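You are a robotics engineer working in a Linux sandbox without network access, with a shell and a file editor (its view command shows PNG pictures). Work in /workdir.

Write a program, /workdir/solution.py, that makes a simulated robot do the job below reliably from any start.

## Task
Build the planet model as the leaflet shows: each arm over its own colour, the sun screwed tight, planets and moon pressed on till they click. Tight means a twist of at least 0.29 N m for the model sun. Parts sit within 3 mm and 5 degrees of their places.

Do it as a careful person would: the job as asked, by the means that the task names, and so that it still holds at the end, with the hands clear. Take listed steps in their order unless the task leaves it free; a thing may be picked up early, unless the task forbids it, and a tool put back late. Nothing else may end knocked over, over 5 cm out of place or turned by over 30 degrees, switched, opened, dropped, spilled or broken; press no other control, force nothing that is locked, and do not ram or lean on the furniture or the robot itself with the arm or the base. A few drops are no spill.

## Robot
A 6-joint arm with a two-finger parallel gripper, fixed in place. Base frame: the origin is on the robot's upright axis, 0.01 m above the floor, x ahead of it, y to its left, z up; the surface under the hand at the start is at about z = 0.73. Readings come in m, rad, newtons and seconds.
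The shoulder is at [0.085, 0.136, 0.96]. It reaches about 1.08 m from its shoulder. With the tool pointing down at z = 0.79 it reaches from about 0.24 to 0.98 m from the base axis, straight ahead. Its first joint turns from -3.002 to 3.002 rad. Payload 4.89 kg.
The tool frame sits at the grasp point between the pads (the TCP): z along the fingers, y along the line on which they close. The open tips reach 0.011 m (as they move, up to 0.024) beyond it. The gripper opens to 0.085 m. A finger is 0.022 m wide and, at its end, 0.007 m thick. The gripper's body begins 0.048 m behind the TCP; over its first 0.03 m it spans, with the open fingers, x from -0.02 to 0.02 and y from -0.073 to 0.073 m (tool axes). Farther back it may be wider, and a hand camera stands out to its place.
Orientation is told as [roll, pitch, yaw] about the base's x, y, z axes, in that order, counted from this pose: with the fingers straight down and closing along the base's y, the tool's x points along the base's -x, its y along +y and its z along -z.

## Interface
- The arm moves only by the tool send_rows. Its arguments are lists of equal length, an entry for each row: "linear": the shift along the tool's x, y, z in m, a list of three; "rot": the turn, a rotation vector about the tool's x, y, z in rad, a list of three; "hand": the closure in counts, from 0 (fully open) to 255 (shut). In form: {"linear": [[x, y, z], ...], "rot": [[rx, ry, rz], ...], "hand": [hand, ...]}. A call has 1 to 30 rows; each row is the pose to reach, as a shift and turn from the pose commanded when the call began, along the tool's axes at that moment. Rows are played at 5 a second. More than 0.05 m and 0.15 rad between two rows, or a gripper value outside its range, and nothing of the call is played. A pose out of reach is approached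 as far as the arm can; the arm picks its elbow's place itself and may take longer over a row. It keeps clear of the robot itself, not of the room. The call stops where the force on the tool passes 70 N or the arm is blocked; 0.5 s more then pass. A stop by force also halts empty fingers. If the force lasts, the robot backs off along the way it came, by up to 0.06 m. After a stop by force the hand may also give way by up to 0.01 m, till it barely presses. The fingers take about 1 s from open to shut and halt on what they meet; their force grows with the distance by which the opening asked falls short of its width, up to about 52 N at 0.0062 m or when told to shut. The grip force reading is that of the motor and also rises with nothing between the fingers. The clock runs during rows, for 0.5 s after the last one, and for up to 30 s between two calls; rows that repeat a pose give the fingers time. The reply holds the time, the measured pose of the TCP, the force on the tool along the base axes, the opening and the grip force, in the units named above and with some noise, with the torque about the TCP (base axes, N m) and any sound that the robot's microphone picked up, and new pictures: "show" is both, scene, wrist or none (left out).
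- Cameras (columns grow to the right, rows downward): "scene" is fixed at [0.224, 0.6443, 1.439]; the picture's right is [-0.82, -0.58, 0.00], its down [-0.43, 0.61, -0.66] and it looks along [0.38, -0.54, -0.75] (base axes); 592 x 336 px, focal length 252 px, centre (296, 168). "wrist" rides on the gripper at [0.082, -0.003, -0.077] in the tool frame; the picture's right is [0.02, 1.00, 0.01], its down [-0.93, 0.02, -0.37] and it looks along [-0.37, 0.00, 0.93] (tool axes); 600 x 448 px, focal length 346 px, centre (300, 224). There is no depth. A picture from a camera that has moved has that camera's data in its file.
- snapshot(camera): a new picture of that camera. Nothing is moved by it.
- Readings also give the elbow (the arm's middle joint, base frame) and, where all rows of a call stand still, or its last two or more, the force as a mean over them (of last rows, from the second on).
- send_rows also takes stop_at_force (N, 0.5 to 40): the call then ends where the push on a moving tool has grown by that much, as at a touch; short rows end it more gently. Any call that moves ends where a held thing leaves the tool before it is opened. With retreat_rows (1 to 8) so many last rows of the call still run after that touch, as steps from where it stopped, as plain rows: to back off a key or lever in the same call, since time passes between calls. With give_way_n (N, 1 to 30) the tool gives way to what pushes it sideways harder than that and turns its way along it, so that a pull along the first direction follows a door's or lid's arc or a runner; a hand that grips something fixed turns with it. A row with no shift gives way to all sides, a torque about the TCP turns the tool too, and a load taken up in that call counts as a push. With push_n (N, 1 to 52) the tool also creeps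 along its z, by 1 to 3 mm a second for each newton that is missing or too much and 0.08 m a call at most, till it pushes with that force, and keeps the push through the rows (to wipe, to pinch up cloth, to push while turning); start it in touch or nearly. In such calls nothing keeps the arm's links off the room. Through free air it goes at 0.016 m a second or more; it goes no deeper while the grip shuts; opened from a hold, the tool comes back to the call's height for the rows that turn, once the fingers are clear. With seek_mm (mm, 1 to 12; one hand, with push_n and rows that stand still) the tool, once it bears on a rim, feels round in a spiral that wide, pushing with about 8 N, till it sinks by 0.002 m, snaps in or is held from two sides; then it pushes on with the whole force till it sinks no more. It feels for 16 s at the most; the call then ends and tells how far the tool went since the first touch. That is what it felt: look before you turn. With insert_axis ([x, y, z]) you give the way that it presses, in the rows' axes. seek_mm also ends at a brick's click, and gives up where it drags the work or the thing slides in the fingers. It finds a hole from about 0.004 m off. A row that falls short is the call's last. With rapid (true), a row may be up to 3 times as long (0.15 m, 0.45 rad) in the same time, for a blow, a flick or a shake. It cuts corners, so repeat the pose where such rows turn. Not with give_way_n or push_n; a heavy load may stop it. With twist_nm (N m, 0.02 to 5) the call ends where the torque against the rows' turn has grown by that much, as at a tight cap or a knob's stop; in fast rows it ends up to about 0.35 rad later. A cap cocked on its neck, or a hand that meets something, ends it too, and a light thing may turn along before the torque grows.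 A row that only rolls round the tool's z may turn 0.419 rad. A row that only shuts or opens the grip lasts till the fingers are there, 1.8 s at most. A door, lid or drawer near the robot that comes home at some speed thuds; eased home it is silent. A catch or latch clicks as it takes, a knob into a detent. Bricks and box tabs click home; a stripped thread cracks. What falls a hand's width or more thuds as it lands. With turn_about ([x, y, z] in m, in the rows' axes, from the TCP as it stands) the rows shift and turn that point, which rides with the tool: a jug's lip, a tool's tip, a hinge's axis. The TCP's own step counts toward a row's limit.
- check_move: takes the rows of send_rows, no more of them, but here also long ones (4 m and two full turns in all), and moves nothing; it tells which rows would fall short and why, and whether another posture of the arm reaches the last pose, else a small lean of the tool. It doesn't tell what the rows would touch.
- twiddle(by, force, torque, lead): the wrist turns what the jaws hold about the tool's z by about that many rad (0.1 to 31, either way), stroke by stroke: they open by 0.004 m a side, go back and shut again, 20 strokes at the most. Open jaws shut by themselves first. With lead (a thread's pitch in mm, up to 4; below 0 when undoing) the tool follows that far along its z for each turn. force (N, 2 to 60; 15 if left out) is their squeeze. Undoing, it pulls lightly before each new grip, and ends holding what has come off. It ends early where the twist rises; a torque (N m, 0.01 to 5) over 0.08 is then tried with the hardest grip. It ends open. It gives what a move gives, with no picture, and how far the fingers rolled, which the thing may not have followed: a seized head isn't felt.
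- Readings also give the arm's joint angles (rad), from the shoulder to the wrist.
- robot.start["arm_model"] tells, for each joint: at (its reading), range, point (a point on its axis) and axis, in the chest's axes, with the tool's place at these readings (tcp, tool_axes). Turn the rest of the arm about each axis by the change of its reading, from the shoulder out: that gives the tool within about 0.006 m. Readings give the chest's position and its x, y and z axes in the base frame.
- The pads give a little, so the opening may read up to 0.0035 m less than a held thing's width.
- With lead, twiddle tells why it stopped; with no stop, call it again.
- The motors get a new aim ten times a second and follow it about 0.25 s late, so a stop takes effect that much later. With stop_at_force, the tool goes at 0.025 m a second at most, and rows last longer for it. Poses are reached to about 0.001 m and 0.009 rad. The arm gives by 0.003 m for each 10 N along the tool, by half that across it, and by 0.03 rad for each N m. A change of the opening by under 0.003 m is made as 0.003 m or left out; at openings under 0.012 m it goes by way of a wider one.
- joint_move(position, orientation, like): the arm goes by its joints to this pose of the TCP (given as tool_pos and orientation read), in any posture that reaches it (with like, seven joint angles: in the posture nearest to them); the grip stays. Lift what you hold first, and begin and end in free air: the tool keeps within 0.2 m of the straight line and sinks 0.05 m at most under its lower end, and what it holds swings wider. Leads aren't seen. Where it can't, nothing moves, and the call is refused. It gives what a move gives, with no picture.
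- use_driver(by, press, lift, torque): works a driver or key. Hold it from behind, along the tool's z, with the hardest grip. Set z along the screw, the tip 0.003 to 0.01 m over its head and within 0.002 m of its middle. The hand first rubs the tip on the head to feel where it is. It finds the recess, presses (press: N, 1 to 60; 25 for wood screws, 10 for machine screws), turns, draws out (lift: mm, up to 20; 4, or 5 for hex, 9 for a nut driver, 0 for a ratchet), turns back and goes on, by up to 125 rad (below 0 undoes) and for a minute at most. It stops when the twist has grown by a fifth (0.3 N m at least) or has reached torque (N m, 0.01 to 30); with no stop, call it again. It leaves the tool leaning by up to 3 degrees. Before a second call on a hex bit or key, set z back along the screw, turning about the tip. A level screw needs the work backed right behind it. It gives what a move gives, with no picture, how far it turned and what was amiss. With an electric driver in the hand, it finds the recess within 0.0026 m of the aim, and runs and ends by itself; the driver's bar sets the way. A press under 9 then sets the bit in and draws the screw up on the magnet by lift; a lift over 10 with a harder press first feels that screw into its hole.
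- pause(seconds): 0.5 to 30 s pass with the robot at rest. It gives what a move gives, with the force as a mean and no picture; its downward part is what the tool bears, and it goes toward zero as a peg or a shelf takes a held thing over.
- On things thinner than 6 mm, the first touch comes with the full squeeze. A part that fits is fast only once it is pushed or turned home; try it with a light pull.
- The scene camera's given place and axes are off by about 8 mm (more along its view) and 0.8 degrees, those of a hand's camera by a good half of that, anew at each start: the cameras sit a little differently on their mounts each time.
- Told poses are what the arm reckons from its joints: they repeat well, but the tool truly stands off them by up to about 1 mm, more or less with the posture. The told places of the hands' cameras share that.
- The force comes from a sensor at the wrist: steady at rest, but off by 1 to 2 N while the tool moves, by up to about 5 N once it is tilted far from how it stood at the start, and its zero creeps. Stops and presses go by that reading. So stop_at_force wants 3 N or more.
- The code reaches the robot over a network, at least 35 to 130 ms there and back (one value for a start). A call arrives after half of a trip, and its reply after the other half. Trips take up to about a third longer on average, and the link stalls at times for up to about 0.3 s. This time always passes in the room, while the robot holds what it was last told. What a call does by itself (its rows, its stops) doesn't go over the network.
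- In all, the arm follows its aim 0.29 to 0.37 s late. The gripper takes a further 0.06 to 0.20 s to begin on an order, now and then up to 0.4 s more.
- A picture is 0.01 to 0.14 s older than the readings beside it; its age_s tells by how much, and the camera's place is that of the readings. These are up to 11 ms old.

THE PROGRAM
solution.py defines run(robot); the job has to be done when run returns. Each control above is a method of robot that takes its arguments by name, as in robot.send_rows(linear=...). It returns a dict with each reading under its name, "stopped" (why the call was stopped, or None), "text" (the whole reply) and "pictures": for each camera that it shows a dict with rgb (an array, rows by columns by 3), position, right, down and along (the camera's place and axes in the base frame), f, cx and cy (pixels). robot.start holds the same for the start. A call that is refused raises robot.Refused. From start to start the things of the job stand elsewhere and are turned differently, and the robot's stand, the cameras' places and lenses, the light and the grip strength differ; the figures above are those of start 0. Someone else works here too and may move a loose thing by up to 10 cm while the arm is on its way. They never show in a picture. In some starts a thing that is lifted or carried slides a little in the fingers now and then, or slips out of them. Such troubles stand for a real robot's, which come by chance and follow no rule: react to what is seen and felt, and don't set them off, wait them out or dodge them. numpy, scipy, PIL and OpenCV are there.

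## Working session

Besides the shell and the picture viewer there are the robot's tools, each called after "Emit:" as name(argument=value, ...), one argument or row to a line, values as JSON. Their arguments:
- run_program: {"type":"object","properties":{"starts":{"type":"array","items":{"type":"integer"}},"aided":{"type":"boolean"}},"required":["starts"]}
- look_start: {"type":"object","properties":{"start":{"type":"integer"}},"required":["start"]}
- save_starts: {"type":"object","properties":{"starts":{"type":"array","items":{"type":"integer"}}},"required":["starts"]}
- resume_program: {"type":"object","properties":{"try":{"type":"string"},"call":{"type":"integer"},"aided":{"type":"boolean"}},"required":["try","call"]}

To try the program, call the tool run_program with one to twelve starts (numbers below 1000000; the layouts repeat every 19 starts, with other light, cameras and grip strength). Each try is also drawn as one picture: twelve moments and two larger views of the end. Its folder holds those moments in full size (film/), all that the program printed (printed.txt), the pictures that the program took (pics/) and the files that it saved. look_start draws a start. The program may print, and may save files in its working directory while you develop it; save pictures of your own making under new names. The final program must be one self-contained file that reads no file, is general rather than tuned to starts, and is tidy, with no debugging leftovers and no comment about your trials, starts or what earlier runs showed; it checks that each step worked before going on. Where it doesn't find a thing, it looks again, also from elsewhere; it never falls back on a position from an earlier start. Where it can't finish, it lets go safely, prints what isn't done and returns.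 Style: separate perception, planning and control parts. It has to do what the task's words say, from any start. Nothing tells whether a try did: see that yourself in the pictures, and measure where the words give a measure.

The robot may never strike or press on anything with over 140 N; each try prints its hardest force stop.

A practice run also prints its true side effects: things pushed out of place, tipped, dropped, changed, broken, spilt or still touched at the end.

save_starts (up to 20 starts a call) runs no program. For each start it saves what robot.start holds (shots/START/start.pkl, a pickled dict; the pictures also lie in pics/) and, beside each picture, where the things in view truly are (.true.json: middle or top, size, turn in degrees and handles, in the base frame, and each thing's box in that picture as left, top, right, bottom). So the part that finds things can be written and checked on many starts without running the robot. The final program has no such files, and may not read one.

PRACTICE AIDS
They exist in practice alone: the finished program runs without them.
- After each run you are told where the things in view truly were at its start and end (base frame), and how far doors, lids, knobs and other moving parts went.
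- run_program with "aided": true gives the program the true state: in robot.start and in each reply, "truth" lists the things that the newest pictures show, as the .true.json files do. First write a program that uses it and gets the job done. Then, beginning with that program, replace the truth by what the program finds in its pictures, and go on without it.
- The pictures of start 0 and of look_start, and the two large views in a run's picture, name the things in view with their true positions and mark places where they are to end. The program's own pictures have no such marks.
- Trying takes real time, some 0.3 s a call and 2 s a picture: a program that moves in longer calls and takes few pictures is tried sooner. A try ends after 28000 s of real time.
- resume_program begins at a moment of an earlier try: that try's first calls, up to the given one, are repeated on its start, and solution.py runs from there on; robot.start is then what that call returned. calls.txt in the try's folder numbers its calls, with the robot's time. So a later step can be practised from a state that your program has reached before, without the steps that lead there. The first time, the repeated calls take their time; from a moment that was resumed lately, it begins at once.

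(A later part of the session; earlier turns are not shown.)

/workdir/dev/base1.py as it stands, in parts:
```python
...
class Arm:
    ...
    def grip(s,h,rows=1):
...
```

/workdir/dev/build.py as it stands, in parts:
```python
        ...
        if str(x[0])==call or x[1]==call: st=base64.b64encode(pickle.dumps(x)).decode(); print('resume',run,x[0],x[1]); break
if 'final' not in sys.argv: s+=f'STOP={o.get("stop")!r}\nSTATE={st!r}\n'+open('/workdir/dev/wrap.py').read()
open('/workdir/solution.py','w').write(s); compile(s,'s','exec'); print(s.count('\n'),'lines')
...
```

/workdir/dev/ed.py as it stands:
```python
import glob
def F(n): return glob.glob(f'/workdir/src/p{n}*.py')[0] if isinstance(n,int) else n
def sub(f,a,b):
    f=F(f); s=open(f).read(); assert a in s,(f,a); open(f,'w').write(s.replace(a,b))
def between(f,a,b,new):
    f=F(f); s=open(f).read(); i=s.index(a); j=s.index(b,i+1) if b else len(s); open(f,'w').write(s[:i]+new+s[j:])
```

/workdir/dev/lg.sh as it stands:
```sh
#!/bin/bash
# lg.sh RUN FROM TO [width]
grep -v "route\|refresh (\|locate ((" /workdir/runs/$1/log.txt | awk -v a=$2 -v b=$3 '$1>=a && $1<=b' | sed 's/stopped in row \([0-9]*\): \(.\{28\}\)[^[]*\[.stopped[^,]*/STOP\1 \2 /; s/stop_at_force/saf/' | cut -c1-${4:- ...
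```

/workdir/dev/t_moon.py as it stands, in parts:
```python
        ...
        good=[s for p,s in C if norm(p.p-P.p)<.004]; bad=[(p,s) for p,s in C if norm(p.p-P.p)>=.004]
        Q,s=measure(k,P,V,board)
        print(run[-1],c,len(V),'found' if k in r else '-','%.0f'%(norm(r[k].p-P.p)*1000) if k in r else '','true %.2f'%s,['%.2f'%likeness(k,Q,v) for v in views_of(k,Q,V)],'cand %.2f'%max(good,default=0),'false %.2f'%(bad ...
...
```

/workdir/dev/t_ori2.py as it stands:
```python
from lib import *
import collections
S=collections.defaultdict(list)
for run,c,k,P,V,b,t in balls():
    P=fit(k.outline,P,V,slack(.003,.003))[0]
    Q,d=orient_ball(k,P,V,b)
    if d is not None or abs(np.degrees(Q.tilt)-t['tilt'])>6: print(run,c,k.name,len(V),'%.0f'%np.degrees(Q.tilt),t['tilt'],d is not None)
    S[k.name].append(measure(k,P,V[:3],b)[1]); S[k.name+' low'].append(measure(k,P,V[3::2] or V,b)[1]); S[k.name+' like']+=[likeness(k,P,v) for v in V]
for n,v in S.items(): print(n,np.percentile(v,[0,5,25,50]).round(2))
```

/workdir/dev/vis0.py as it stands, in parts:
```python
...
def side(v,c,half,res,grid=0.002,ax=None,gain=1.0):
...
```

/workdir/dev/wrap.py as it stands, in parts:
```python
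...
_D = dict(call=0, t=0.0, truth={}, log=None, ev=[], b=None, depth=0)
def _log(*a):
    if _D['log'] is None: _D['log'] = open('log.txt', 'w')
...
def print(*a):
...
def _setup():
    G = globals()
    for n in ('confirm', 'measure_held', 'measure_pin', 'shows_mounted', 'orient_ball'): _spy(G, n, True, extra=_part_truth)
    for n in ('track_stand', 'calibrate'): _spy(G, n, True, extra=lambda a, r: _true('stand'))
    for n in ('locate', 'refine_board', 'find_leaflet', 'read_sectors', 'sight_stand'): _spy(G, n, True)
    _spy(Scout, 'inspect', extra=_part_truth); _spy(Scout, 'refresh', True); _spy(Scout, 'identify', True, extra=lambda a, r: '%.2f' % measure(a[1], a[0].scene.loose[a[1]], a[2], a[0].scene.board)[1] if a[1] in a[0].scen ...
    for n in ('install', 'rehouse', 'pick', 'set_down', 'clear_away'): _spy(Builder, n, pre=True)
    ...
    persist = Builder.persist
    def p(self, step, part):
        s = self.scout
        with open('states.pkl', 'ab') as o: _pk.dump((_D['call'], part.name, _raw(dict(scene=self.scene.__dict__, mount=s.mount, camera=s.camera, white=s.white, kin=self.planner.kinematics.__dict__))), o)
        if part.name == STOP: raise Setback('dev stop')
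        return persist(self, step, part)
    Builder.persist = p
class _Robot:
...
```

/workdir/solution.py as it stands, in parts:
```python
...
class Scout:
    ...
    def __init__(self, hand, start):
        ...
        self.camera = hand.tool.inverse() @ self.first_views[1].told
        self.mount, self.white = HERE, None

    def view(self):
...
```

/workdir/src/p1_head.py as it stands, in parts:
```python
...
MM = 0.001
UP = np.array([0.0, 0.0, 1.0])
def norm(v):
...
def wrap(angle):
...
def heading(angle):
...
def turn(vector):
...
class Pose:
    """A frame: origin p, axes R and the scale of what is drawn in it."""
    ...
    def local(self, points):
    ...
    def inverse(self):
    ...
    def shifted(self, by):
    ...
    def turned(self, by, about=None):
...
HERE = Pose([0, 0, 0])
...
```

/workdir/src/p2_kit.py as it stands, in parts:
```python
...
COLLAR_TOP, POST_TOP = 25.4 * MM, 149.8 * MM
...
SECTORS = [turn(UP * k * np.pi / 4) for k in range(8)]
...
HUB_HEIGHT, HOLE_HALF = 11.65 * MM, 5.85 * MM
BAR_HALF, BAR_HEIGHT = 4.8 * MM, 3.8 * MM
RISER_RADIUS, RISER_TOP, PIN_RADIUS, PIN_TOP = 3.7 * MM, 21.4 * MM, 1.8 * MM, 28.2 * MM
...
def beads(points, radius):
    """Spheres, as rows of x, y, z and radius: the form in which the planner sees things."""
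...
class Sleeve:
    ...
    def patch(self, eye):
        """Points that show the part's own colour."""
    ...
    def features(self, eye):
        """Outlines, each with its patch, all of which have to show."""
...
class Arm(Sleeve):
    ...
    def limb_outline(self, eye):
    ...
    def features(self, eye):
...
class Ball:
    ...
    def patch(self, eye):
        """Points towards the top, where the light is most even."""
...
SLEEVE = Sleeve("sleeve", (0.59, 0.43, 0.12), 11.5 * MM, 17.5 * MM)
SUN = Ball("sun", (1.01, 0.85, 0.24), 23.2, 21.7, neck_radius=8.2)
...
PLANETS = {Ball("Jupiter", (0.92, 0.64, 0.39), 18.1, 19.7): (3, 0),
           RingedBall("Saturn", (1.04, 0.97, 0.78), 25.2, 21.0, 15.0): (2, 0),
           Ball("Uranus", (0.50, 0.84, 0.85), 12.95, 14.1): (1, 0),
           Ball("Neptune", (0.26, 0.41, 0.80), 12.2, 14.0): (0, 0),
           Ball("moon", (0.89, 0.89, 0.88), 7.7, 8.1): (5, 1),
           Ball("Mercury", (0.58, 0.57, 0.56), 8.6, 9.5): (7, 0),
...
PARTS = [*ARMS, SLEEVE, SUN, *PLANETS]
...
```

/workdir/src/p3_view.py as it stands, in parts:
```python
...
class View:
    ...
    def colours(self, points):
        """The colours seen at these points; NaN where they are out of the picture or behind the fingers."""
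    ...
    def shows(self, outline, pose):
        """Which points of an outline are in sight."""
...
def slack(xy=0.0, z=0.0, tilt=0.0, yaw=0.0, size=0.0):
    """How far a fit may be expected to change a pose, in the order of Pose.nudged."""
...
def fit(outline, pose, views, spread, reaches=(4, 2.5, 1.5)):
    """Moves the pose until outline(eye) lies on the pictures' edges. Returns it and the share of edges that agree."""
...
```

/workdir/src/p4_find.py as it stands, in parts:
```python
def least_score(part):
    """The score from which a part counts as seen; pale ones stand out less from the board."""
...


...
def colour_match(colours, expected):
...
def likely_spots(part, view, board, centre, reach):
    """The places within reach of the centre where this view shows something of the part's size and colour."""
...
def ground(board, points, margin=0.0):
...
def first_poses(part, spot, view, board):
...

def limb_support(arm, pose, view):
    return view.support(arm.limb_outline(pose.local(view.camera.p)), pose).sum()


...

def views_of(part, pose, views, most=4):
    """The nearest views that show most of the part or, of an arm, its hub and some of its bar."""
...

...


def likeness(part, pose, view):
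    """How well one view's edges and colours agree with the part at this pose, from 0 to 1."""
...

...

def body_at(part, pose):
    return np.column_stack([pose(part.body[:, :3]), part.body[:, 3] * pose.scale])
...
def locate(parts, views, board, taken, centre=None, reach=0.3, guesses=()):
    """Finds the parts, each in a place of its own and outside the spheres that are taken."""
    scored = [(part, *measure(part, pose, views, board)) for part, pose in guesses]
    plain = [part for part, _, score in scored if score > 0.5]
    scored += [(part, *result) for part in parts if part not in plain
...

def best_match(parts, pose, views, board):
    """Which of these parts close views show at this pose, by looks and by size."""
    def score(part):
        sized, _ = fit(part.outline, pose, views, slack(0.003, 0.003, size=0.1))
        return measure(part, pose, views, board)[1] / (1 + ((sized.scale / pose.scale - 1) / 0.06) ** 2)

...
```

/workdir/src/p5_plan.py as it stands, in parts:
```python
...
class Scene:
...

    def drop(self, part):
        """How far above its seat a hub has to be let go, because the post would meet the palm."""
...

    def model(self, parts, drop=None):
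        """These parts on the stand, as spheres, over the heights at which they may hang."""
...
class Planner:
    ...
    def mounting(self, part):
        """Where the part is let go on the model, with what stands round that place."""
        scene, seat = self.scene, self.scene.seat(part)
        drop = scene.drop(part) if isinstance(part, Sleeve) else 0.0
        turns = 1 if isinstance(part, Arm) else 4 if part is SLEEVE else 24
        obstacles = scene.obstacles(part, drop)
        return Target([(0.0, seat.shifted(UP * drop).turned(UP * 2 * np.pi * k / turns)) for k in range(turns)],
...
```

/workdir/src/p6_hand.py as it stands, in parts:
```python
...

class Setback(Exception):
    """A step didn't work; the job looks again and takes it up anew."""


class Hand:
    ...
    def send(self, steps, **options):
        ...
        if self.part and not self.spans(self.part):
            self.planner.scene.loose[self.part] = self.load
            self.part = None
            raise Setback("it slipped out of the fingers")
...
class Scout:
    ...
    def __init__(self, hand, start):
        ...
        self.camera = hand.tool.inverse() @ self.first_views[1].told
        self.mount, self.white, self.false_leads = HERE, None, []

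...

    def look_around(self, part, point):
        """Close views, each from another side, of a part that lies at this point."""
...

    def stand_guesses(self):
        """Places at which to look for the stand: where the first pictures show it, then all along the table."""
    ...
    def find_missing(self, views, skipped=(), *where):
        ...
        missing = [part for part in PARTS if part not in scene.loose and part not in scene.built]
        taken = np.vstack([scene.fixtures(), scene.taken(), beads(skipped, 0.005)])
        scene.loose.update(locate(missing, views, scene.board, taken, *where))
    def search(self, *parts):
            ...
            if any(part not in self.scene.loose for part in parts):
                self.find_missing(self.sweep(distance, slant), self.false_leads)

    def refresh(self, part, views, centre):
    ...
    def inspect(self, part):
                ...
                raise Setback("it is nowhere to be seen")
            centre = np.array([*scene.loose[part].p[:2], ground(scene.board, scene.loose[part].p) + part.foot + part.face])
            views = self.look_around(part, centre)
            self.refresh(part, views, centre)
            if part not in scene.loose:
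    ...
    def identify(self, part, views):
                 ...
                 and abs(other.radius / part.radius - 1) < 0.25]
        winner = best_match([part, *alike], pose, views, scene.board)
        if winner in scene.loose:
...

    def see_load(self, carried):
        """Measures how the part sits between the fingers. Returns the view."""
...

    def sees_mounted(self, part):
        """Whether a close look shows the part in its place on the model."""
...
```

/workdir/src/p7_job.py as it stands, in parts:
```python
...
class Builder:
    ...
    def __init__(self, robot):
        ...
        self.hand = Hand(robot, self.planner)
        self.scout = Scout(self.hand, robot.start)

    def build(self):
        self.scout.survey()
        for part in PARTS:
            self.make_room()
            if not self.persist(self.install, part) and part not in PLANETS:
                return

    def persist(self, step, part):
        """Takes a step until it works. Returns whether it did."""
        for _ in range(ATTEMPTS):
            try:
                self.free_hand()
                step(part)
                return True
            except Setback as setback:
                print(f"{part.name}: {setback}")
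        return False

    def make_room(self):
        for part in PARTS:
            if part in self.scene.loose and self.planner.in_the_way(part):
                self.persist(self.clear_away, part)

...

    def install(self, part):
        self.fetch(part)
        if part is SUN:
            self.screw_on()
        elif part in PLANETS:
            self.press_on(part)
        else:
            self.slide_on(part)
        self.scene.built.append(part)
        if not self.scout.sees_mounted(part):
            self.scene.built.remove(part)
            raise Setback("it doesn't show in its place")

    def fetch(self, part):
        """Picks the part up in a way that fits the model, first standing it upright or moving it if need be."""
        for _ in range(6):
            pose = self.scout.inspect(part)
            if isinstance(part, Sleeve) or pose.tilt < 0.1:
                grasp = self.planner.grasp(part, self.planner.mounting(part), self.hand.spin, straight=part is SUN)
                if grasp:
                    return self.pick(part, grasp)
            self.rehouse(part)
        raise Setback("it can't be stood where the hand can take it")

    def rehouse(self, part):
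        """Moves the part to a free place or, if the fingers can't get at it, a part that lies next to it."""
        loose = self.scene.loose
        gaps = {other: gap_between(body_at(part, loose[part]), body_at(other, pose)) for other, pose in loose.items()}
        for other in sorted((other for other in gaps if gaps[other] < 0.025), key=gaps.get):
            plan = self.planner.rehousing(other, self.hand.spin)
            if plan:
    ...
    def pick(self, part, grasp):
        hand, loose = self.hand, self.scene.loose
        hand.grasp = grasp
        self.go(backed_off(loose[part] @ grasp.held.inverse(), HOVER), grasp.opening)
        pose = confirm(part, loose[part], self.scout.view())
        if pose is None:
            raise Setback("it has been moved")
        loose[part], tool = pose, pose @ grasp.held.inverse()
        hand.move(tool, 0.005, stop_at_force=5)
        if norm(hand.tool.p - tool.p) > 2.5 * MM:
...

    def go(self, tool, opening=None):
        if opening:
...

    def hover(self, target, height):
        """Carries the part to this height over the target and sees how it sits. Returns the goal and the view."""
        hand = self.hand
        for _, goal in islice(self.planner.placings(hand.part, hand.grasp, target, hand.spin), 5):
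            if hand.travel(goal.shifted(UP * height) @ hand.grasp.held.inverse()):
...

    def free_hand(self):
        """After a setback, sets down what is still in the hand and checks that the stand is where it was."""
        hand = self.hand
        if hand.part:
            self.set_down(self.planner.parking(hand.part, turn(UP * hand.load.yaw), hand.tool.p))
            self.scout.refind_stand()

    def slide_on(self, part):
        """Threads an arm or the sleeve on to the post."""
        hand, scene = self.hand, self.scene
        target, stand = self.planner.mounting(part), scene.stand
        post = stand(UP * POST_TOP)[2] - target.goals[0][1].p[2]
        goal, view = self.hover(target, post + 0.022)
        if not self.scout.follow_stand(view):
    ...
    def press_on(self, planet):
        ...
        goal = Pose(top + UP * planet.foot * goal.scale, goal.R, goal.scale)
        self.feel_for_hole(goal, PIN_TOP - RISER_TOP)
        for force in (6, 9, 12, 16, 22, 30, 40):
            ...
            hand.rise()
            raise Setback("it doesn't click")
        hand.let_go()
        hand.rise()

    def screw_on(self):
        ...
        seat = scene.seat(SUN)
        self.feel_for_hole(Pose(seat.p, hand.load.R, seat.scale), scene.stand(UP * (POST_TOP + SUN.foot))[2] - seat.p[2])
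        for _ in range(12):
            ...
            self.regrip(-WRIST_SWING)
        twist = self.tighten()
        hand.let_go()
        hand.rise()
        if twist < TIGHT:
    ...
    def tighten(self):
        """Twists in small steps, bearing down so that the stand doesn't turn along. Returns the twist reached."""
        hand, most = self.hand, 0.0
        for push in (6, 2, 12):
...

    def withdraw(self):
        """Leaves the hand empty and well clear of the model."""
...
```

```bash
cd /workdir; for s in 14 3 0; do echo == $s; grep "twist_nm\|push_n" runs/023_start$s/log.txt | sed 's/.*255 {.\([a-z_]*\).: \([0-9.]*\)} \[[^,]*, [^,]*, \([0-9.]*\)\] \[[^,]*, [^,]*, \([-0-9.]*\)\] F \[[^,]*, [^,]*, \([-0-9.]*\)\] T \([-0-9.]*\).*/\1\2 z\3 y\4 F\5 T\6;/; s/twist_nm0.08/t/; s/push_n/p/' | tr '\n' ' '; echo; grep "track_stand" runs/023_start$s/log.txt | sed 's/.*-> //; s/<[^y]*//; s/t0.0>  TRUE@//; s/\[.*\] y/y/; s/ t0.*//' | uniq | awk '{printf "%s@%s/%s ",$1,$2,$3}' | cut -c1-700; echo; done; bash dev/lg.sh 023_start2 200 214 180
```

```text
== 14
t z0.9253 y2.325 F-0.2 T0.05; t z0.9249 y2.32 F0.1 T0.04; t z0.9241 y2.318 F0.0 T0.03; t z0.9232 y2.318 F0.1 T0.04; t z0.9228 y2.312 F2.8 T0.02; t z0.9223 y-2.541 F-0.1 T-0.17; p6 z0.9224 y-0.112 F8.7 T0.21; p6 z0.9224 y-0.159 F6.8 T0.2; p6 z0.9224 y-0.206 F6.0 T0.23; p6 z0.9224 y-0.26 F7.0 T0.31; p6 z0.9224 y-0.305 F4.0 T0.27; p6 z0.9224 y-0.36 F8.5 T0.34; p6 z0.9225 y-0.406 F3.4 T0.25; 
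y15.9@125/y-164.0 y15.9@131/y-164.0 y15.9@145/y-164.0 y15.9@152/y-164.0 y15.8@167/y-164.0 y15.9@173/y-164.0 y15.9@187/y-164.0 y15.9@193/y-164.0 y15.9@208/y-164.0 y15.9@214/y-164.0 y15.9@230/y-164.0 y15.9@236/y-164.0 y15.9@249/y-164.0 y15.9@255/y-164.0 y15.9@271/y-164.0 y15.8@277/y-164.0 y15.9@291/y-164.0 y15.9@297/y-164.0 y15.9@312/y-164.0 y14.3@350/y-166.0 y14.3@365/y-166.0 y14.7@374/y-165.0 y14.7@410/y-165.0 y14.7@416/y-165.0 y14.7@489/y-165.0 y14.6@495/y-165.0 None@TRUE@511/y-165.0 y14.6@517/y-165.0 

== 3
t z0.9254 y-2.793 F-0.5 T0.02; t z0.9253 y-2.791 F2.2 T0.04; t z0.9239 y-2.792 F1.9 T0.04; t z0.9228 y-2.798 F1.6 T0.05; t z0.922 y-2.798 F2.8 T0.05; t z0.9206 y-2.794 F0.1 T0.03; t z0.9202 y-2.792 F3.0 T0.04; t z0.9193 y-0.365 F0.1 T-0.14; p6 z0.9197 y1.071 F7.4 T0.17; p6 z0.9197 y1.024 F4.7 T0.19; p6 z0.9197 y0.977 F7.2 T0.2; p6 z0.9197 y0.927 F7.0 T0.27; p6 z0.9197 y0.88 F6.8 T0.25; p6 z0.9197 y0.827 F9.0 T0.35; p6 z0.9197 y0.775 F9.0 T0.22; 
y9.3@67/y144.0 y9.2@73/y144.0 y9.2@100/y144.0 y9.3@107/y144.0 y9.3@120/y144.0 y9.3@126/y144.0 y9.2@140/y144.0 y9.2@148/y144.0 y9.2@165/y144.0 y9.2@171/y144.0 y9.2@186/y144.0 y9.2@192/y144.0 y9.2@206/y144.0 y9.2@212/y144.0 y9.2@232/y144.0 y9.2@238/y144.0 y9.2@252/y144.0 y9.2@258/y144.0 y9.2@274/y144.0 y8.4@320/y143.0 y8.5@346/y143.0 y8.3@352/y143.0 y8.4@369/y143.0 y8.2@375/y143.0 y8.3@392/y143.0 y8.3@398/y143.0 y8.2@413/y143.0 y8.3@420/y143.0 

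== 0
t z0.9145 y-2.698 F0.3 T0.0; t z0.9138 y-2.7 F0.8 T0.01; t z0.9133 y-2.702 F1.0 T0.01; t z0.9123 y-2.705 F4.6 T0.02; t z0.9114 y-2.703 F0.6 T0.03; t z0.9108 y-2.7 F4.1 T0.02; t z0.9096 y-2.302 F0.7 T-0.11; p6 z0.9104 y1.157 F5.9 T0.14; p6 z0.9104 y1.108 F6.0 T0.15; p6 z0.9104 y1.062 F5.7 T0.18; p6 z0.9103 y1.014 F5.5 T0.19; p6 z0.9102 y0.965 F5.2 T0.23; p6 z0.9101 y0.915 F4.8 T0.26; p6 z0.9101 y0.868 F5.4 T0.28; p6 z0.9101 y0.819 F5.9 T0.33; p6 z0.91 y0.77 F4.5 T0.35; p6 z0.91 y0.721 F7.8 T0.4; 
y39.7@67/y-140.0 y39.7@73/y-140.0 y39.7@87/y-140.0 y39.7@93/y-140.0 y39.7@109/y-140.0 y39.7@115/y-140.0 y39.7@129/y-140.0 y39.7@135/y-140.0 y39.7@149/y-140.0 y39.7@155/y-140.0 y39.7@169/y-140.0 y39.7@175/y-140.0 y39.7@188/y-140.0 y39.7@194/y-140.0 y39.8@208/y-140.0 y39.7@214/y-140.0 y39.7@229/y-140.0 y39.8@235/y-140.0 y39.7@250/y-140.0 y39.8@295/y-140.0 y39.8@315/y-140.0 y39.6@321/y-140.0 y39.8@338/y-140.0 y39.5@344/y-140.0 y39.6@364/y-140.0 y39.5@371/y-140.0 y39.6@386/y-140.0 y39.6@393/y-140.0 

 200  421.5     . 2 137 {'show': 'wrist'} [0.4411, 0.5213, 0.8514] [0.328, -0.365, -0.061] F [0.8, 1.0, -0.9] T -0.04 w 0.0396  
 200  421.5 identify ( yellow arm (v198 v200)) -> True  0.68
 200  421.5 inspect ( yellow arm) -> <470.7 566.2 741.5 y-4.6 t11.4>  TRUE@200 [0.493, 0.564, 0.759] y-4.0 t11 z[0.738, 0.78]
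 200  421.5 grasp ( yellow arm T1 0.006) -> (<-1.2 0.0 23.7 y180.0 t174.0> 0.03939)  
 200  421.5 > pick ( yellow arm (<-1.2 0.0 23.7 y180.0 t174.0> 0.03939))
 201  422.9     . 2 137  [0.4411, 0.5213, 0.8514] [0.328, -0.365, -0.061] F [1.0, 1.0, -1.1] T -0.05 w 0.0396  
 202  424.6     . 4 137  [0.4666, 0.5653, 0.8062] [0.019, -0.093, -0.07] F [-0.5, -0.2, 0.1] T -0.01 w 0.0396  
 203  425.7     . 2 137 {'show': 'wrist'} [0.4667, 0.5651, 0.8062] [0.019, -0.093, -0.07] F [-0.4, -0.3, 0.2] T 0.0 w 0.0396  
 203  425.7 confirm (yellow arm <470.7 566.2 741.5 y-4.6 t11.4> v203) -> <470.8 566.3 741.5 y-4.5 t11.4>  TRUE@203 [0.493, 0.564, 0.759] y-4.0 t11 z[0.738, 0.78]
 204  428.3     . 9 137 {'saf': 5} [0.4673, 0.5657, 0.765] [0.019, -0.093, -0.07] F [0.6, 0.2, -0.2] T 0.01 w 0.0396  
 205  430.3     . 2 255  [0.4673, 0.5657, 0.7652] [0.019, -0.093, -0.07] F [0.6, -0.1, 0.6] T 0.01 w 0.0276  
 206  431.4     . 2 255 {'show': 'wrist'} [0.4673, 0.5657, 0.7652] [0.019, -0.093, -0.07] F [0.4, 0.1, 0.4] T 0.01 w 0.0276  
 206  431.4 measure_held (yellow arm <470.7 565.9 741.5 y-4.5 t11.4> <467.3 565.7 765.2 y176.0 t174.6> v206 False) -> <471.1 565.9 741.5 y-4.1 t11.4>  TRUE@206 [0.493, 0.564, 0.759
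 207  433.0     . 4 255  [0.467, 0.5643, 0.808] [0.019, -0.093, -0.07] F [-0.2, 0.1, -0.7] T 0.0 w 0.0276  
 208  437.6     . 19 255  [0.6655, 0.2568, 0.9345] [0.003, 0.107, 2.482] F [0.1, 0.1, -0.4] T 0.03 w 0.0276  
 209  438.8     . 2 255 {'show': 'wrist'} [0.6654, 0.257, 0.9344] [0.004, 0.108, 2.48] F [-0.1, 0.2, -0.2] T 0.03 w 0.0276  
 209  438.8 measure_held (yellow arm <666.1 256.2 910.4 y142.1 t0.2> <665.4 257.0 934.4 y-37.9 t173.8> v209 True) -> <666.5 256.5 901.0 y142.7 t20.7>  TRUE@209 [0.646, 0.272, 0.908
 209  438.8 track_stand (<664.4 255.3 747.1 y6.9 t0.0> v209) -> <664.4 255.5 747.1 y6.8 t0.0>  TRUE@209 [0.664, 0.255, 0.818] y-83.0 t0 z[0.747, 0.889]
 210  440.2     . 3 255  [0.6728, 0.2485, 0.926] [0.005, -0.258, 2.469] F [-0.8, 0.0, 0.5] T 0.0 w 0.0276  
 211  442.4     . 12 255 {'saf': 20, 'give_way_n': 2} [0.6731, 0.2485, 0.9036] [0.005, -0.26, 2.469] F [-1.1, -0.8, 4.1] T 0.02 w 0.0276 STOP9 the force on the tool change , as far
 211  442.4 lower ( <664.4 255.5 837.8 y141.8 t0.0> 0.05583 20 0.005) -> 0.03427  end<664.7 255.5 872.0 y142.0 t0.4>
 212  444.0     . 4 255  [0.6738, 0.2489, 0.9429] [0.004, -0.267, 2.471] F [-0.5, -0.6, 0.4] T -0.01 w 0.0276  
 212  444.0 PRINT yellow arm: it doesn't go down the post
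 212  444.0 > set_down ( T45)
 213  445.9     . 4 255  [0.68, 0.1083, 0.9061] [0.006, -0.265, 2.472] F [-0.4, -0.1, 0.3] T 0.01 w 0.0276  
 214  447.0     . 2 255  [0.6792, 0.1085, 0.8211] [0.004, -0.253, 2.473] F [-0.1, 0.0, 0.9] T 0.01 w 0.0272  
```

```bash
cd /workdir; for f in runs/02[0134]_*/log.txt; do grep -v "route\|locate\|refresh" $f | grep -B2 "slipped" | grep -v "^--" | sed 's/measure_held (\([a-zA-Z ]*\) <[^>]*> \(<[^>]*>\).*/held \1 \2/; s/\] \[[^]]*\] F.* w /] w /' | cut -c1-125 | sed "s|^|${f:5:3}${f:14:2} |"; done
```

```text
0212/  103  237.1     . 2 255  [0.7415, 0.47, 0.8665] w 0.0272  
0212/  104  238.3     . 13 255  [0.7266, 0.4261, 0.8806] w 0.0 stopped in row 3: the held thing left the tool; the commanded pose i
0212/  104  238.3 PRINT brown arm: it slipped out of the fingers
0230/  483 1051.3 held moon <812.3 11.1 762.6 y-130.0 t131.9>
0230/  484 1052.6     . 4 255  [0.8124, 0.0112, 0.8037] w 0.0 stopped in row 4: the held thing left the tool; the commanded pose is
0230/  484 1052.6 PRINT moon: it slipped out of the fingers
0233/   83  202.7 held teal arm <666.7 624.4 770.2 y-93.3 t179.1>
0233/   84  204.2     . 4 255  [0.6666, 0.6242, 0.8118] w 0.0 stopped in row 4: the held thing left the tool; the commanded pose is
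0233/   84  204.2 PRINT teal arm: it slipped out of the fingers
0234/   65  161.9     . 4 255  [0.9067, -0.162, 0.8145] w 0.0289  
0234/   66  163.8     . 8 255  [0.7227, -0.2212, 0.9106] w 0.0 stopped in row 6: the held thing left the tool; the commanded pose i
0234/   66  163.8 PRINT blue arm: it slipped out of the fingers
0234/  211  431.6     . 2 255  [0.9012, -0.0888, 0.8682] w 0.0289  
0234/  212  433.9     . 14 255  [0.7549, -0.18, 0.9148] w 0.0 stopped in row 9: the held thing left the tool; the commanded pose is
0234/  212  433.9 PRINT orange arm: it slipped out of the fingers
0238/  101  221.3     . 4 255  [0.7977, 0.2524, 0.8223] w 0.0256  
0238/  102  222.1     . 2 255  [0.7979, 0.2527, 0.8286] w 0.0 stopped in row 1: the held thing left the tool; the commanded pose is
0238/  102  222.1 PRINT blue arm: it slipped out of the fingers
02411  260  641.8 > set_down ( T60)
02411  261  643.0     . 1 255  [0.7911, -0.1742, 0.8316] w 0.0 stopped in row 1: the held thing left the tool; the commanded pose i
02411  261  643.0 PRINT Mars it slipped out of the fingers
0243/  220  556.4 held Venus <756.4 -40.1 816.8 y-51.8 t165.7>
0243/  221  558.6     . 4 255  [0.7581, -0.0429, 0.7841] w 0.0 stopped in row 4: the held thing left the tool; the commanded pose i
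0243/  221  558.6 PRINT Venus it slipped out of the fingers
```

```bash
cd /workdir; cat > /tmp/e.py <<'E'
import sys; sys.path.insert(0,'/workdir/dev')
from ed import *
between(4,'def limb_support(','def views_of(','''def perched_poses(part, spot, view, views, board):
    """The ways in which the part could lie on top of other things if the view shows it at this spot."""
    def support(pose):
        return sum(feature_likeness(part, pose, other, *part.features(pose.local(other.camera.p))[0]) for other in views)

    ray = (spot - view.camera.p) / (spot - view.camera.p)[2]
    views = [other for other in views if np.isfinite(other.colours(np.array([spot + 0.02 * ray]))).all()]
    views = sorted(views, key=lambda other: norm(other.camera.p - spot))[:4]
    pose = max((Pose(spot + ray * lift - UP * part.face * board.scale, scale=board.scale)
                for lift in np.arange(-0.009, 0.09, 0.003)), key=support)
    if isinstance(part, Arm):
        scores = sum((np.array([bar_contrast(part, pose, other, slope) for slope in SLOPES]) for other in views[:3]),
                     np.zeros((len(SLOPES), 360)))
        slope, degrees = np.unravel_index(scores.argmax(), scores.shape)
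        axes = turn(UP * np.radians(degrees)) @ turn([0, -SLOPES[slope], 0])
        return [Pose(pose(UP * part.face), axes @ turn([roll, 0, 0]), pose.scale) @ Pose(-UP * part.face)
                for roll in (0, -0.3, 0.3)]
    if isinstance(part, RingedBall):
        return [pose] + [pose.turned(0.6 * sector[0]) for sector in SECTORS]
    return [pose.turned(UP * best_turn(part, pose, view)) if part is SLEEVE else pose]


def limb_support(arm, pose, view):
    return view.support(arm.limb_outline(pose.local(view.camera.p)), pose).sum()


def bar_contrast(arm, hub, view, slope=0.0):
    """For each degree round a hub, how plainly a bar of the hub's colour runs that way at this slope."""
    angles, across = np.radians(np.arange(360)), np.array([-1.8, -0.5, 0.5, 1.8]) * BAR_HALF
    along, _, up = ((arm.spine[1::2] - UP * arm.face) @ turn([0, slope, 0]) + UP * arm.face).T[..., None, None]
    points = along * heading(angles)[:, None, None] + across[:, None] * heading(angles + np.pi / 2)[:, None, None] + up * UP
    own = np.nanmean(view.colours(hub(arm.patch(None))), 0)
    return colour_match(view.colours(hub(points)) / view.white, own / view.white).mean(1) @ [-1, 1, 1, -1]


def best_turn(part, pose, view):
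    """The heading in which the view shows an arm's bar, or the sides of the sleeve's hole."""
    if isinstance(part, Arm):
        nearby = np.radians(bar_contrast(part, pose, view).argmax()) + np.linspace(-0.012, 0.012, 13) / part.pins[0, 0]
        return max(nearby, key=lambda angle: limb_support(part, pose.turned(UP * angle), view))
    angles = np.radians(np.arange(0, 90, 3))
    corners = heading(angles[:, None] + np.pi / 4 * np.arange(1, 8, 2)) * 1.15 * HOLE_HALF + UP * part.height
    return angles[np.argmin(np.nansum(view.colours(pose(corners)), (1, 2)))]


''')
between(4,'def likeness(','def body_at(','''def feature_likeness(part, pose, view, outline, patch):
    edges = view.support(outline, pose).sum() / max(view.shows(outline, pose).sum(), 5)
    colour = np.nansum(view.colours(pose(patch)), 0) / max(view.shows(patch, pose).sum(), 1)
    return max(edges, 0) * colour_match(colour / view.white, part.colour)


def likeness(part, pose, view):
    """How well one view's edges and colours agree with the part at this pose, from 0 to 1."""
    pose = Pose(pose.p, scale=pose.scale) if type(part) is Ball else pose
    scores = [feature_likeness(part, pose, view, *feature) for feature in part.features(pose.local(view.camera.p))]
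    return np.prod(scores) ** (1 / len(scores))


def measure(part, pose, views):
    """Refines the pose of a part that lies about. Returns it with a score from 0 to 1."""
    views = views_of(part, pose, views)
    if not views:
        return pose, 0.0
    turns = 0.0 if type(part) is Ball else 0.1
    for _ in range(1 if type(part) is Ball else 2):
        pose, agreement = fit(part.outline, pose, views, slack(0.004, 0.003, turns, turns))
    looks = np.mean([likeness(part, pose, view) for view in views])
    return pose, np.sqrt(agreement) * looks * (0.8 if len(views) == 1 else 1)


def measure_resting(part, pose, views, board, taken):
    """Like measure, with a lower score for a pose that rests neither on the ground nor on the spheres taken."""
    pose, score = measure(part, pose, views)
    body = body_at(part, pose)
    hover = np.min(body[:, 2] - body[:, 3] - ground(board, body[:, :3]) + 0.04 * norm(part.body[:, :2]))
    afloat = max(-0.002 - hover, 0) if hover < 0.012 else min(hover - 0.012, max(gap_between(body, taken) - 0.008, 0.001))
    return pose, score / (1 + (afloat / 0.004) ** 2)


def candidates(part, views, board, taken, centre, reach):
    """Scored poses for the part, from around the centre or else from below each view."""
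    def best():
        return max([score for _, score in found], default=0)

    spots = [spot for view in views
             for spot in likely_spots(part, view, board, view.camera.p if centre is None else centre, reach)]
    tried, found = [], []
    for strength, spot, view in sorted(spots, key=lambda s: -s[0]):
        if len(tried) == 12 or strength < 0.6 * best():
            break
        if sum(norm(spot - other) < part.radius for other, _ in tried) < 3:
            tried.append((spot, view))
            if gap_between(beads(spot, 0), taken) > 0:
                found += [measure_resting(part, pose, views, board, taken) for pose in first_poses(part, spot, view, board)]
    for spot, view in tried:
        if best() < PLAINLY_SEEN:
            found += [measure_resting(part, pose, views, board, taken) for pose in perched_poses(part, spot, view, views, board)
                      if gap_between(beads(pose(UP * part.face), 0), taken) > 0]
    return found


''')
sub(4,'def least_score(','PLAINLY_SEEN = 0.5\nSLOPES = np.linspace(-0.7, 0.7, 15)\n\n\ndef least_score(')
sub(4,'score > 0.5]','score > PLAINLY_SEEN]')
sub(4,'(part, *measure(part, pose, views, board)) for','(part, *measure_resting(part, pose, views, board, taken)) for')
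sub(4,'def best_match(parts, pose, views, board):','def best_match(parts, pose, views):')
sub(4,'return measure(part, pose, views, board)[1] /','return measure(part, pose, views)[1] /')
sub(6,'best_match([part, *alike], pose, views, scene.board)','best_match([part, *alike], pose, views)')
sub(6,'taken = np.vstack([scene.fixtures(), scene.taken(), beads(skipped, 0.005)])','taken = np.vstack([scene.obstacles(drop=0), beads(skipped, 0.005)])')
sub(6,'''                self.find_missing(self.sweep(distance, slant), self.false_leads)
''','''                views = self.sweep(distance, slant) + self.look_around(self.scene.stand.p, 4, distance, 0.8)
                self.find_missing(views, self.false_leads)
''')
between(6,'    def look_around(','    def stand_guesses','''    def look_around(self, point, count, distance, slant, radius=0.0):
        """Views of a thing of this radius, each from another side."""
        views = []
        for _ in range(count):
            views += filter(None, [self.look_at(point, distance, slant, seen=views, radius=radius)])
        return views

''')
sub(6,'''            centre = np.array([*scene.loose[part].p[:2], ground(scene.board, scene.loose[part].p) + part.foot + part.face])
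            views = self.look_around(part, centre)
''','''            centre = scene.loose[part](UP * part.face)
            views = self.look_around(centre, *CLOSE_VIEWS[type(part)], part.radius)
''')
sub(6,'''

class Setback''','''# Close views of each kind of part: their number, distance and slant.
CLOSE_VIEWS = {Arm: (2, 0.2, 0.8), Sleeve: (2, 0.2, 0.8), RingedBall: (3, 0.18, 0.8), Ball: (3, 0.16, 1.1)}


class Setback''')
sub(6,'''            self.planner.scene.loose[self.part] = self.load
''','')
between(6,'    def sees_mounted(',None,'''    def check_mounted(self, part):
        """Counts the part as built if a close look shows it in its place on the model. Returns whether it does."""
        scene, views = self.scene, []
        scene.built.append(part)
        shown = False
        try:
            while len(views) < 3 and not shown:
                middle = body_at(part, scene.seat(part))[:, :3].mean(0)
                view = self.look_at(middle, 0.24, 0.5, seen=views, radius=part.radius)
                if not view:
                    break
                views.append(view)
                self.follow_stand(view)
                shown = shows_mounted(part, scene.seat(part), scene.drop(part), view)
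        finally:
            if not shown:
                scene.built.remove(part)
        return shown

    def find_caught(self, part):
        """The pose of a part that has slipped on to the post or on to its pin, or None if it isn't there."""
        seat, peg = self.scene.seat(part), self.scene.peg(part)
        self.scene.loose[part] = seat.shifted(UP * peg)
        views = self.look_around(seat.p + UP * peg * 0.7, 3, 0.22, 0.8, part.radius)
        del self.scene.loose[part]
        return locate_on_peg(part, seat, peg, views) if views else None
''')
open(F(4),'a').write('''

def locate_on_peg(part, seat, peg, views):
    """The pose of a part that hangs on a peg of this length above its seat, or None."""
    guesses = [Pose(seat.p + UP * z, scale=seat.scale) for z in np.arange(0, peg, 0.004)]
    if isinstance(part, Sleeve):
        guesses = [pose.turned(UP * best_turn(part, pose, view)) for pose in guesses for view in views[:2]]
    pose, score = max((measure(part, pose, views) for pose in guesses), key=lambda found: found[1])
    return pose if score > 1.3 * least_score(part) and norm(pose.p[:2] - seat.p[:2]) < 0.006 else None
''')
s=open(F(4)).read().replace('\n\n\n\ndef locate_on_peg','\n\n\ndef locate_on_peg').replace('\n\n\n\ndef locate_on_peg','\n\n\ndef locate_on_peg'); open(F(4),'w').write(s)
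between(5,'    def drop(self','    def model(','''    def peg(self, part):
        """How far the post or pin reaches above the underside of the seated part."""
        if part in PLANETS:
            return PIN_TOP - RISER_TOP
        return self.stand(UP * (POST_TOP + part.foot))[2] - self.seat(part).p[2]

    def drop(self, part):
        """How far above its seat a part has to be let go, because the post would meet the palm."""
        return max(self.peg(part) - POST_BETWEEN_FINGERS, 0)

''')
sub(5,'''        scene, seat = self.scene, self.scene.seat(part)
        drop = scene.drop(part) if isinstance(part, Sleeve) else 0.0
''','''        seat, drop = self.scene.seat(part), self.scene.drop(part)
''')
sub(5,'obstacles = scene.obstacles(part, drop)','obstacles = self.scene.obstacles(part, drop)')
# job
between(7,'    def build(self','    def make_room','''    def build(self):
        if not self.persist("survey", self.scout.survey):
            return
        for part in PARTS:
            self.make_room()
            if not self.persist(part.name, self.install, part) and part not in PLANETS:
                return

    def persist(self, subject, step, *arguments):
        """Takes a step until it works. Returns whether it did."""
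        for _ in range(ATTEMPTS):
            try:
                self.free_hand()
                step(*arguments)
                return True
            except Setback as setback:
                print(f"{subject}: {setback}")
        return False

''')
sub(7,'self.persist(self.clear_away, part)','self.persist(part.name, self.clear_away, part)')
between(7,'    def install(','    def fetch(','''    def install(self, part):
        lost = part not in self.scene.loose
        if lost and (isinstance(part, Sleeve) or part in self.fastened) and self.scout.check_mounted(part):
            return
        if not lost or part in self.fastened or not self.unhook(part):
            self.fetch(part)
        if part is SUN:
            self.screw_on()
        elif part in PLANETS:
            self.press_on(part)
        else:
            self.slide_on(part)
        if not self.scout.check_mounted(part):
            raise Setback("it doesn't show in its place")

    def unhook(self, part):
        """Picks the part up if it hangs loosely on the post or on its pin. Returns whether it did."""
        scene, pose = self.scene, self.scout.find_caught(part)
        if pose is None:
            return False
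        scene.loose[part] = pose
        try:
            if not self.pick_to_mount(part):
                raise Setback("it is caught where the hand can't get at it")
        finally:
            scene.loose.pop(part, None)
        self.hand.rise(max(scene.seat(part).p[2] + scene.peg(part) + 0.02 - self.hand.load.p[2], 0))
        return True

''')
between(7,'    def fetch(','    def rehouse(','''    def fetch(self, part):
        """Picks the part up, first standing it upright or moving it if need be."""
        for _ in range(6):
            pose = self.scout.inspect(part)
            if (isinstance(part, Sleeve) or pose.tilt < 0.1) and self.pick_to_mount(part):
                return
            self.rehouse(part)
        raise Setback("it can't be stood where the hand can take it")

    def pick_to_mount(self, part):
        """Picks the part up in a way that fits the model. Returns False, without moving, if there is none."""
        grasp = self.planner.grasp(part, self.planner.mounting(part), self.hand.spin, straight=part is SUN)
        if grasp:
            self.pick(part, grasp)
        return grasp is not None

''')
sub(7,'''        hand.grasp = grasp
        self.go(backed_off(loose[part] @ grasp.held.inverse(), HOVER), grasp.opening)
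        pose = confirm(part, loose[part], self.scout.view())
        if pose is None:
            raise Setback("it has been moved")
        loose[part], tool = pose, pose @ grasp.held.inverse()
''','''        hand.grasp = self.planned = grasp
        hand.set_fingers(grasp.opening)
        if not hand.travel(backed_off(loose[part] @ grasp.held.inverse(), HOVER)):
            raise Setback("there is no clear way to it")
        pose = loose[part] = self.origin = self.scout.last_look(part)
        tool = pose @ grasp.held.inverse()
''')
between(7,'    def go(self','    def hover(','')
sub(6,'''    def see_load(''','''    def last_look(self, part):
        """The part's pose just before the grip. A doubt is dropped once the part is found again in the same place."""
        pose = self.scene.loose[part]
        found = confirm(part, pose, self.view())
        if found is None and norm(pose.p - self.doubted.p) > 2 * MM:
            self.doubted = pose
            raise Setback("it has been moved")
        return found or pose

    def see_load(''')
sub(6,'self.mount, self.white, self.false_leads = HERE, None, []','self.mount, self.white = HERE, None\n        self.false_leads, self.doubted = [], HERE')
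sub(7,'placings(hand.part, hand.grasp, target','placings(hand.part, self.planned, target')
sub(7,'''        self.scout = Scout(self.hand, robot.start)
''','''        self.scout = Scout(self.hand, robot.start)
        self.planned = self.origin = None  # of the part in the hand: the grasp as planned, and where it lay
        self.fastened = set()
''')
between(7,'    def free_hand(','    def slide_on(','''    def free_hand(self):
        """After a setback, sets down what is still in the hand and checks that the stand is where it was."""
        part = self.hand.part
        if part:
            axes = self.origin.R if isinstance(part, Ball) else turn(UP * self.hand.load.yaw)
            target = self.planner.parking(part, axes, self.hand.tool.p)
            self.set_down(target._replace(goals=target.goals + [(10.0, self.origin)]))
            self.scout.refind_stand()

''')
sub(7,'''        post = stand(UP * POST_TOP)[2] - target.goals[0][1].p[2]
''','''        post = scene.peg(part) - scene.drop(part)
''')
sub(7,'self.feel_for_hole(goal, PIN_TOP - RISER_TOP)','self.feel_for_hole(goal, scene.peg(planet))')
sub(7,'scene.stand(UP * (POST_TOP + SUN.foot))[2] - seat.p[2])','scene.peg(SUN))')
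sub(7,'''            raise Setback("it doesn't click")
''','''            raise Setback("it doesn't click")
        self.fastened.add(planet)
''')
sub(7,'''        twist = self.tighten()
''','''        twist = self.tighten()
        self.fastened.add(SUN)
''')
between(7,'        hand, most = self.hand, 0.0','    def withdraw','''        hand, reached = self.hand, 0.0
        for push in (6, 12):
            rest, peaks = self.regrip(-1.0), [-1.0] * 4 + [0.0]
            while len(peaks) < 25 and peaks[-5] + 0.015 < peaks[-1] < TIGHTENING:
                hand.twist(0.05, 0.03, push_n=push)
                peaks.append(max(peaks[-1], hand.reply["ft_torque"][2] - rest))
            reached = max(reached, peaks[-1])
            if reached > TIGHT + 0.05:
                break
        return reached

''')
sub('/workdir/dev/wrap.py','a[2], a[0].scene.board)[1]','a[2])[1]')
sub('/workdir/dev/wrap.py','''    def p(self, step, part):
''','''    def p(self, subject, step, part=None):
        if part is None: return persist(self, subject, step)
''')
sub('/workdir/dev/wrap.py','persist(self, step, part)','persist(self, subject, step, part)')
sub('/workdir/dev/wrap.py',"'shows_mounted', 'orient_ball')","'shows_mounted', 'orient_ball', 'locate_on_peg')")
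sub('/workdir/dev/wrap.py',"> 1300:","> LIMIT:")
sub('/workdir/dev/wrap.py',"def _log(*a):","LIMIT = 1300\ndef _log(*a):")
E
python /tmp/e.py; cd dev; sed -i 's/measure(k,P,V,board)/measure(k,P,V)/; s/V\[:3\],b)/V[:3])/; s/or V,b)/or V)/' t_loc.py t_moon.py t_ori2.py; cat t_surv.py; time python t_surv.py '024_start[347]'
```

```text
from lib import *
seen=set()
for run in R(sys.argv[1])[::-1]:
    s=run.split('start')[1]
    if s in seen: continue
    seen.add(s)
    n,c,(b0,V),b1,T=next(events(run,'refine_board')); t0=time.time(); b=refine_board(b0,V); t1=time.time()
    n,c,a,r,T=next(events(run,'calibrate')); sc=Scene(); sc.stand=r[0]; sc.board=b; sc.leaflet=find_leaflet(V,b)
    n,c,a,r,T=next(events(run,'locate')); t2=time.time()
    r=locate(PARTS,V,b,sc.fixtures()); t3=time.time()
    TP=true_poses([t for c,t in T.values()],b.scale); out=[]
    for k in PARTS:
        P=TP.get(k)
        out.append('%2.0f%s '%(100*measure(k,r[k],V,b)[1] if k in r else 0,'?' if P is None else ' ' if k in r and norm(r[k].p-P.p)<.009 and (not isinstance(k,Arm) or abs(wrap(r[k].yaw-P.yaw))<.1) else '!'))
    print('%2s'%s,''.join(out),'%.0f %.0f'%(norm(b.p-b1.p)*1000,np.degrees(wrap(b.yaw-b1.yaw))),sc.leaflet is not None,'%.1f %.1f'%(t1-t0,t3-t2),flush=True)Traceback (most recent call last):
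  File "/workdir/dev/t_surv.py", line 14, in <module>
    out.append('%2.0f%s '%(100*measure(k,r[k],V,b)[1] if k in r else 0,'?' if P is None else ' ' if k in r and norm(r[k].p-P.p)<.009 and (not isinstance(k,Arm) or abs(wrap(r[k].yaw-P.yaw))<.1) else '!'))
                               ~~~~~~~^^^^^^^^^^^^
TypeError: measure() takes 3 positional arguments but 4 were given

real	0m34.215s
user	0m34.002s
sys	0m0.562s
```

```bash
cd /workdir/dev; sed -i 's/measure(k,r\[k\],V,b)/measure(k,r[k],V)/' t_surv.py; time python t_surv.py '024_start[347]'; cat > x_drop.py <<'E'

LIMIT = 2200
_pick, _send = Builder.pick, _Robot.send_rows
_X = dict(n=None, rng=None, done=set())
_see = Scout.see_load
def _see_load(self, carried):
    r = _see(self, carried)
    if not carried:
        _X['rng'] = _X['rng'] or np.random.default_rng(int(self.scene.stand.p[0] * 1e6))
        _X['n'] = None
        if self.hand.part not in _X['done'] and _X['rng'].random() < 0.3: _X['n'] = int(_X['rng'].integers(3, 30))
        _X['done'].add(self.hand.part)
    return r
Scout.see_load = _see_load
def _send_rows(s, **k):
    hand = _D['b'].hand
    if not hand.part: _X['n'] = None
    if _X['n'] is None or k.get('show'): return _send(s, **k)
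    n = _X['n']
    if n >= len(k['hand']):
        _X['n'] -= len(k['hand']); return _send(s, **k)
    _X['n'] = None; _log('DROP', hand.part.name)
    c = int(np.interp(hand.opening / MM + 7, [0, 9, 13.3, 18.3, 25.4, 35.1, 52.3, 68.3, 85], [255, 230, 215, 200, 180, 150, 100, 50, 0]))
    m = min(n + 2, len(k['hand']))
    _send(s, **{**k, 'linear': k['linear'][:m], 'rot': k['rot'][:m], 'hand': [255] * n + [c] * (m - n)})
    r = dict(_send(s, linear=[[0, 0, 0]] * 2, rot=[[0, 0, 0]] * 2, hand=[255] * 2)); r['stopped'] = 'dev drop'
    return r
_Robot.send_rows = _send_rows
E
cd ..; python dev/build.py extra=x_drop.py
```

```text
 7 74  67  62  56  67  52  63  57  61  74  68  91  80  84  48  55  71  80  72   0 0 True 1.1 25.2
 4 67  64  59  66  52  49  58  59  61  71  61  66  79  72  27  59  74  57  75   0 -0 True 0.8 25.1
 3 66  59  70  50  71  56  52  56  59  78  64  71  70  75  47  70  76  63  84   0 -0 True 1.0 22.4
1876 lines
real	1m31.429s
user	1m30.943s
sys	0m1.082s
```

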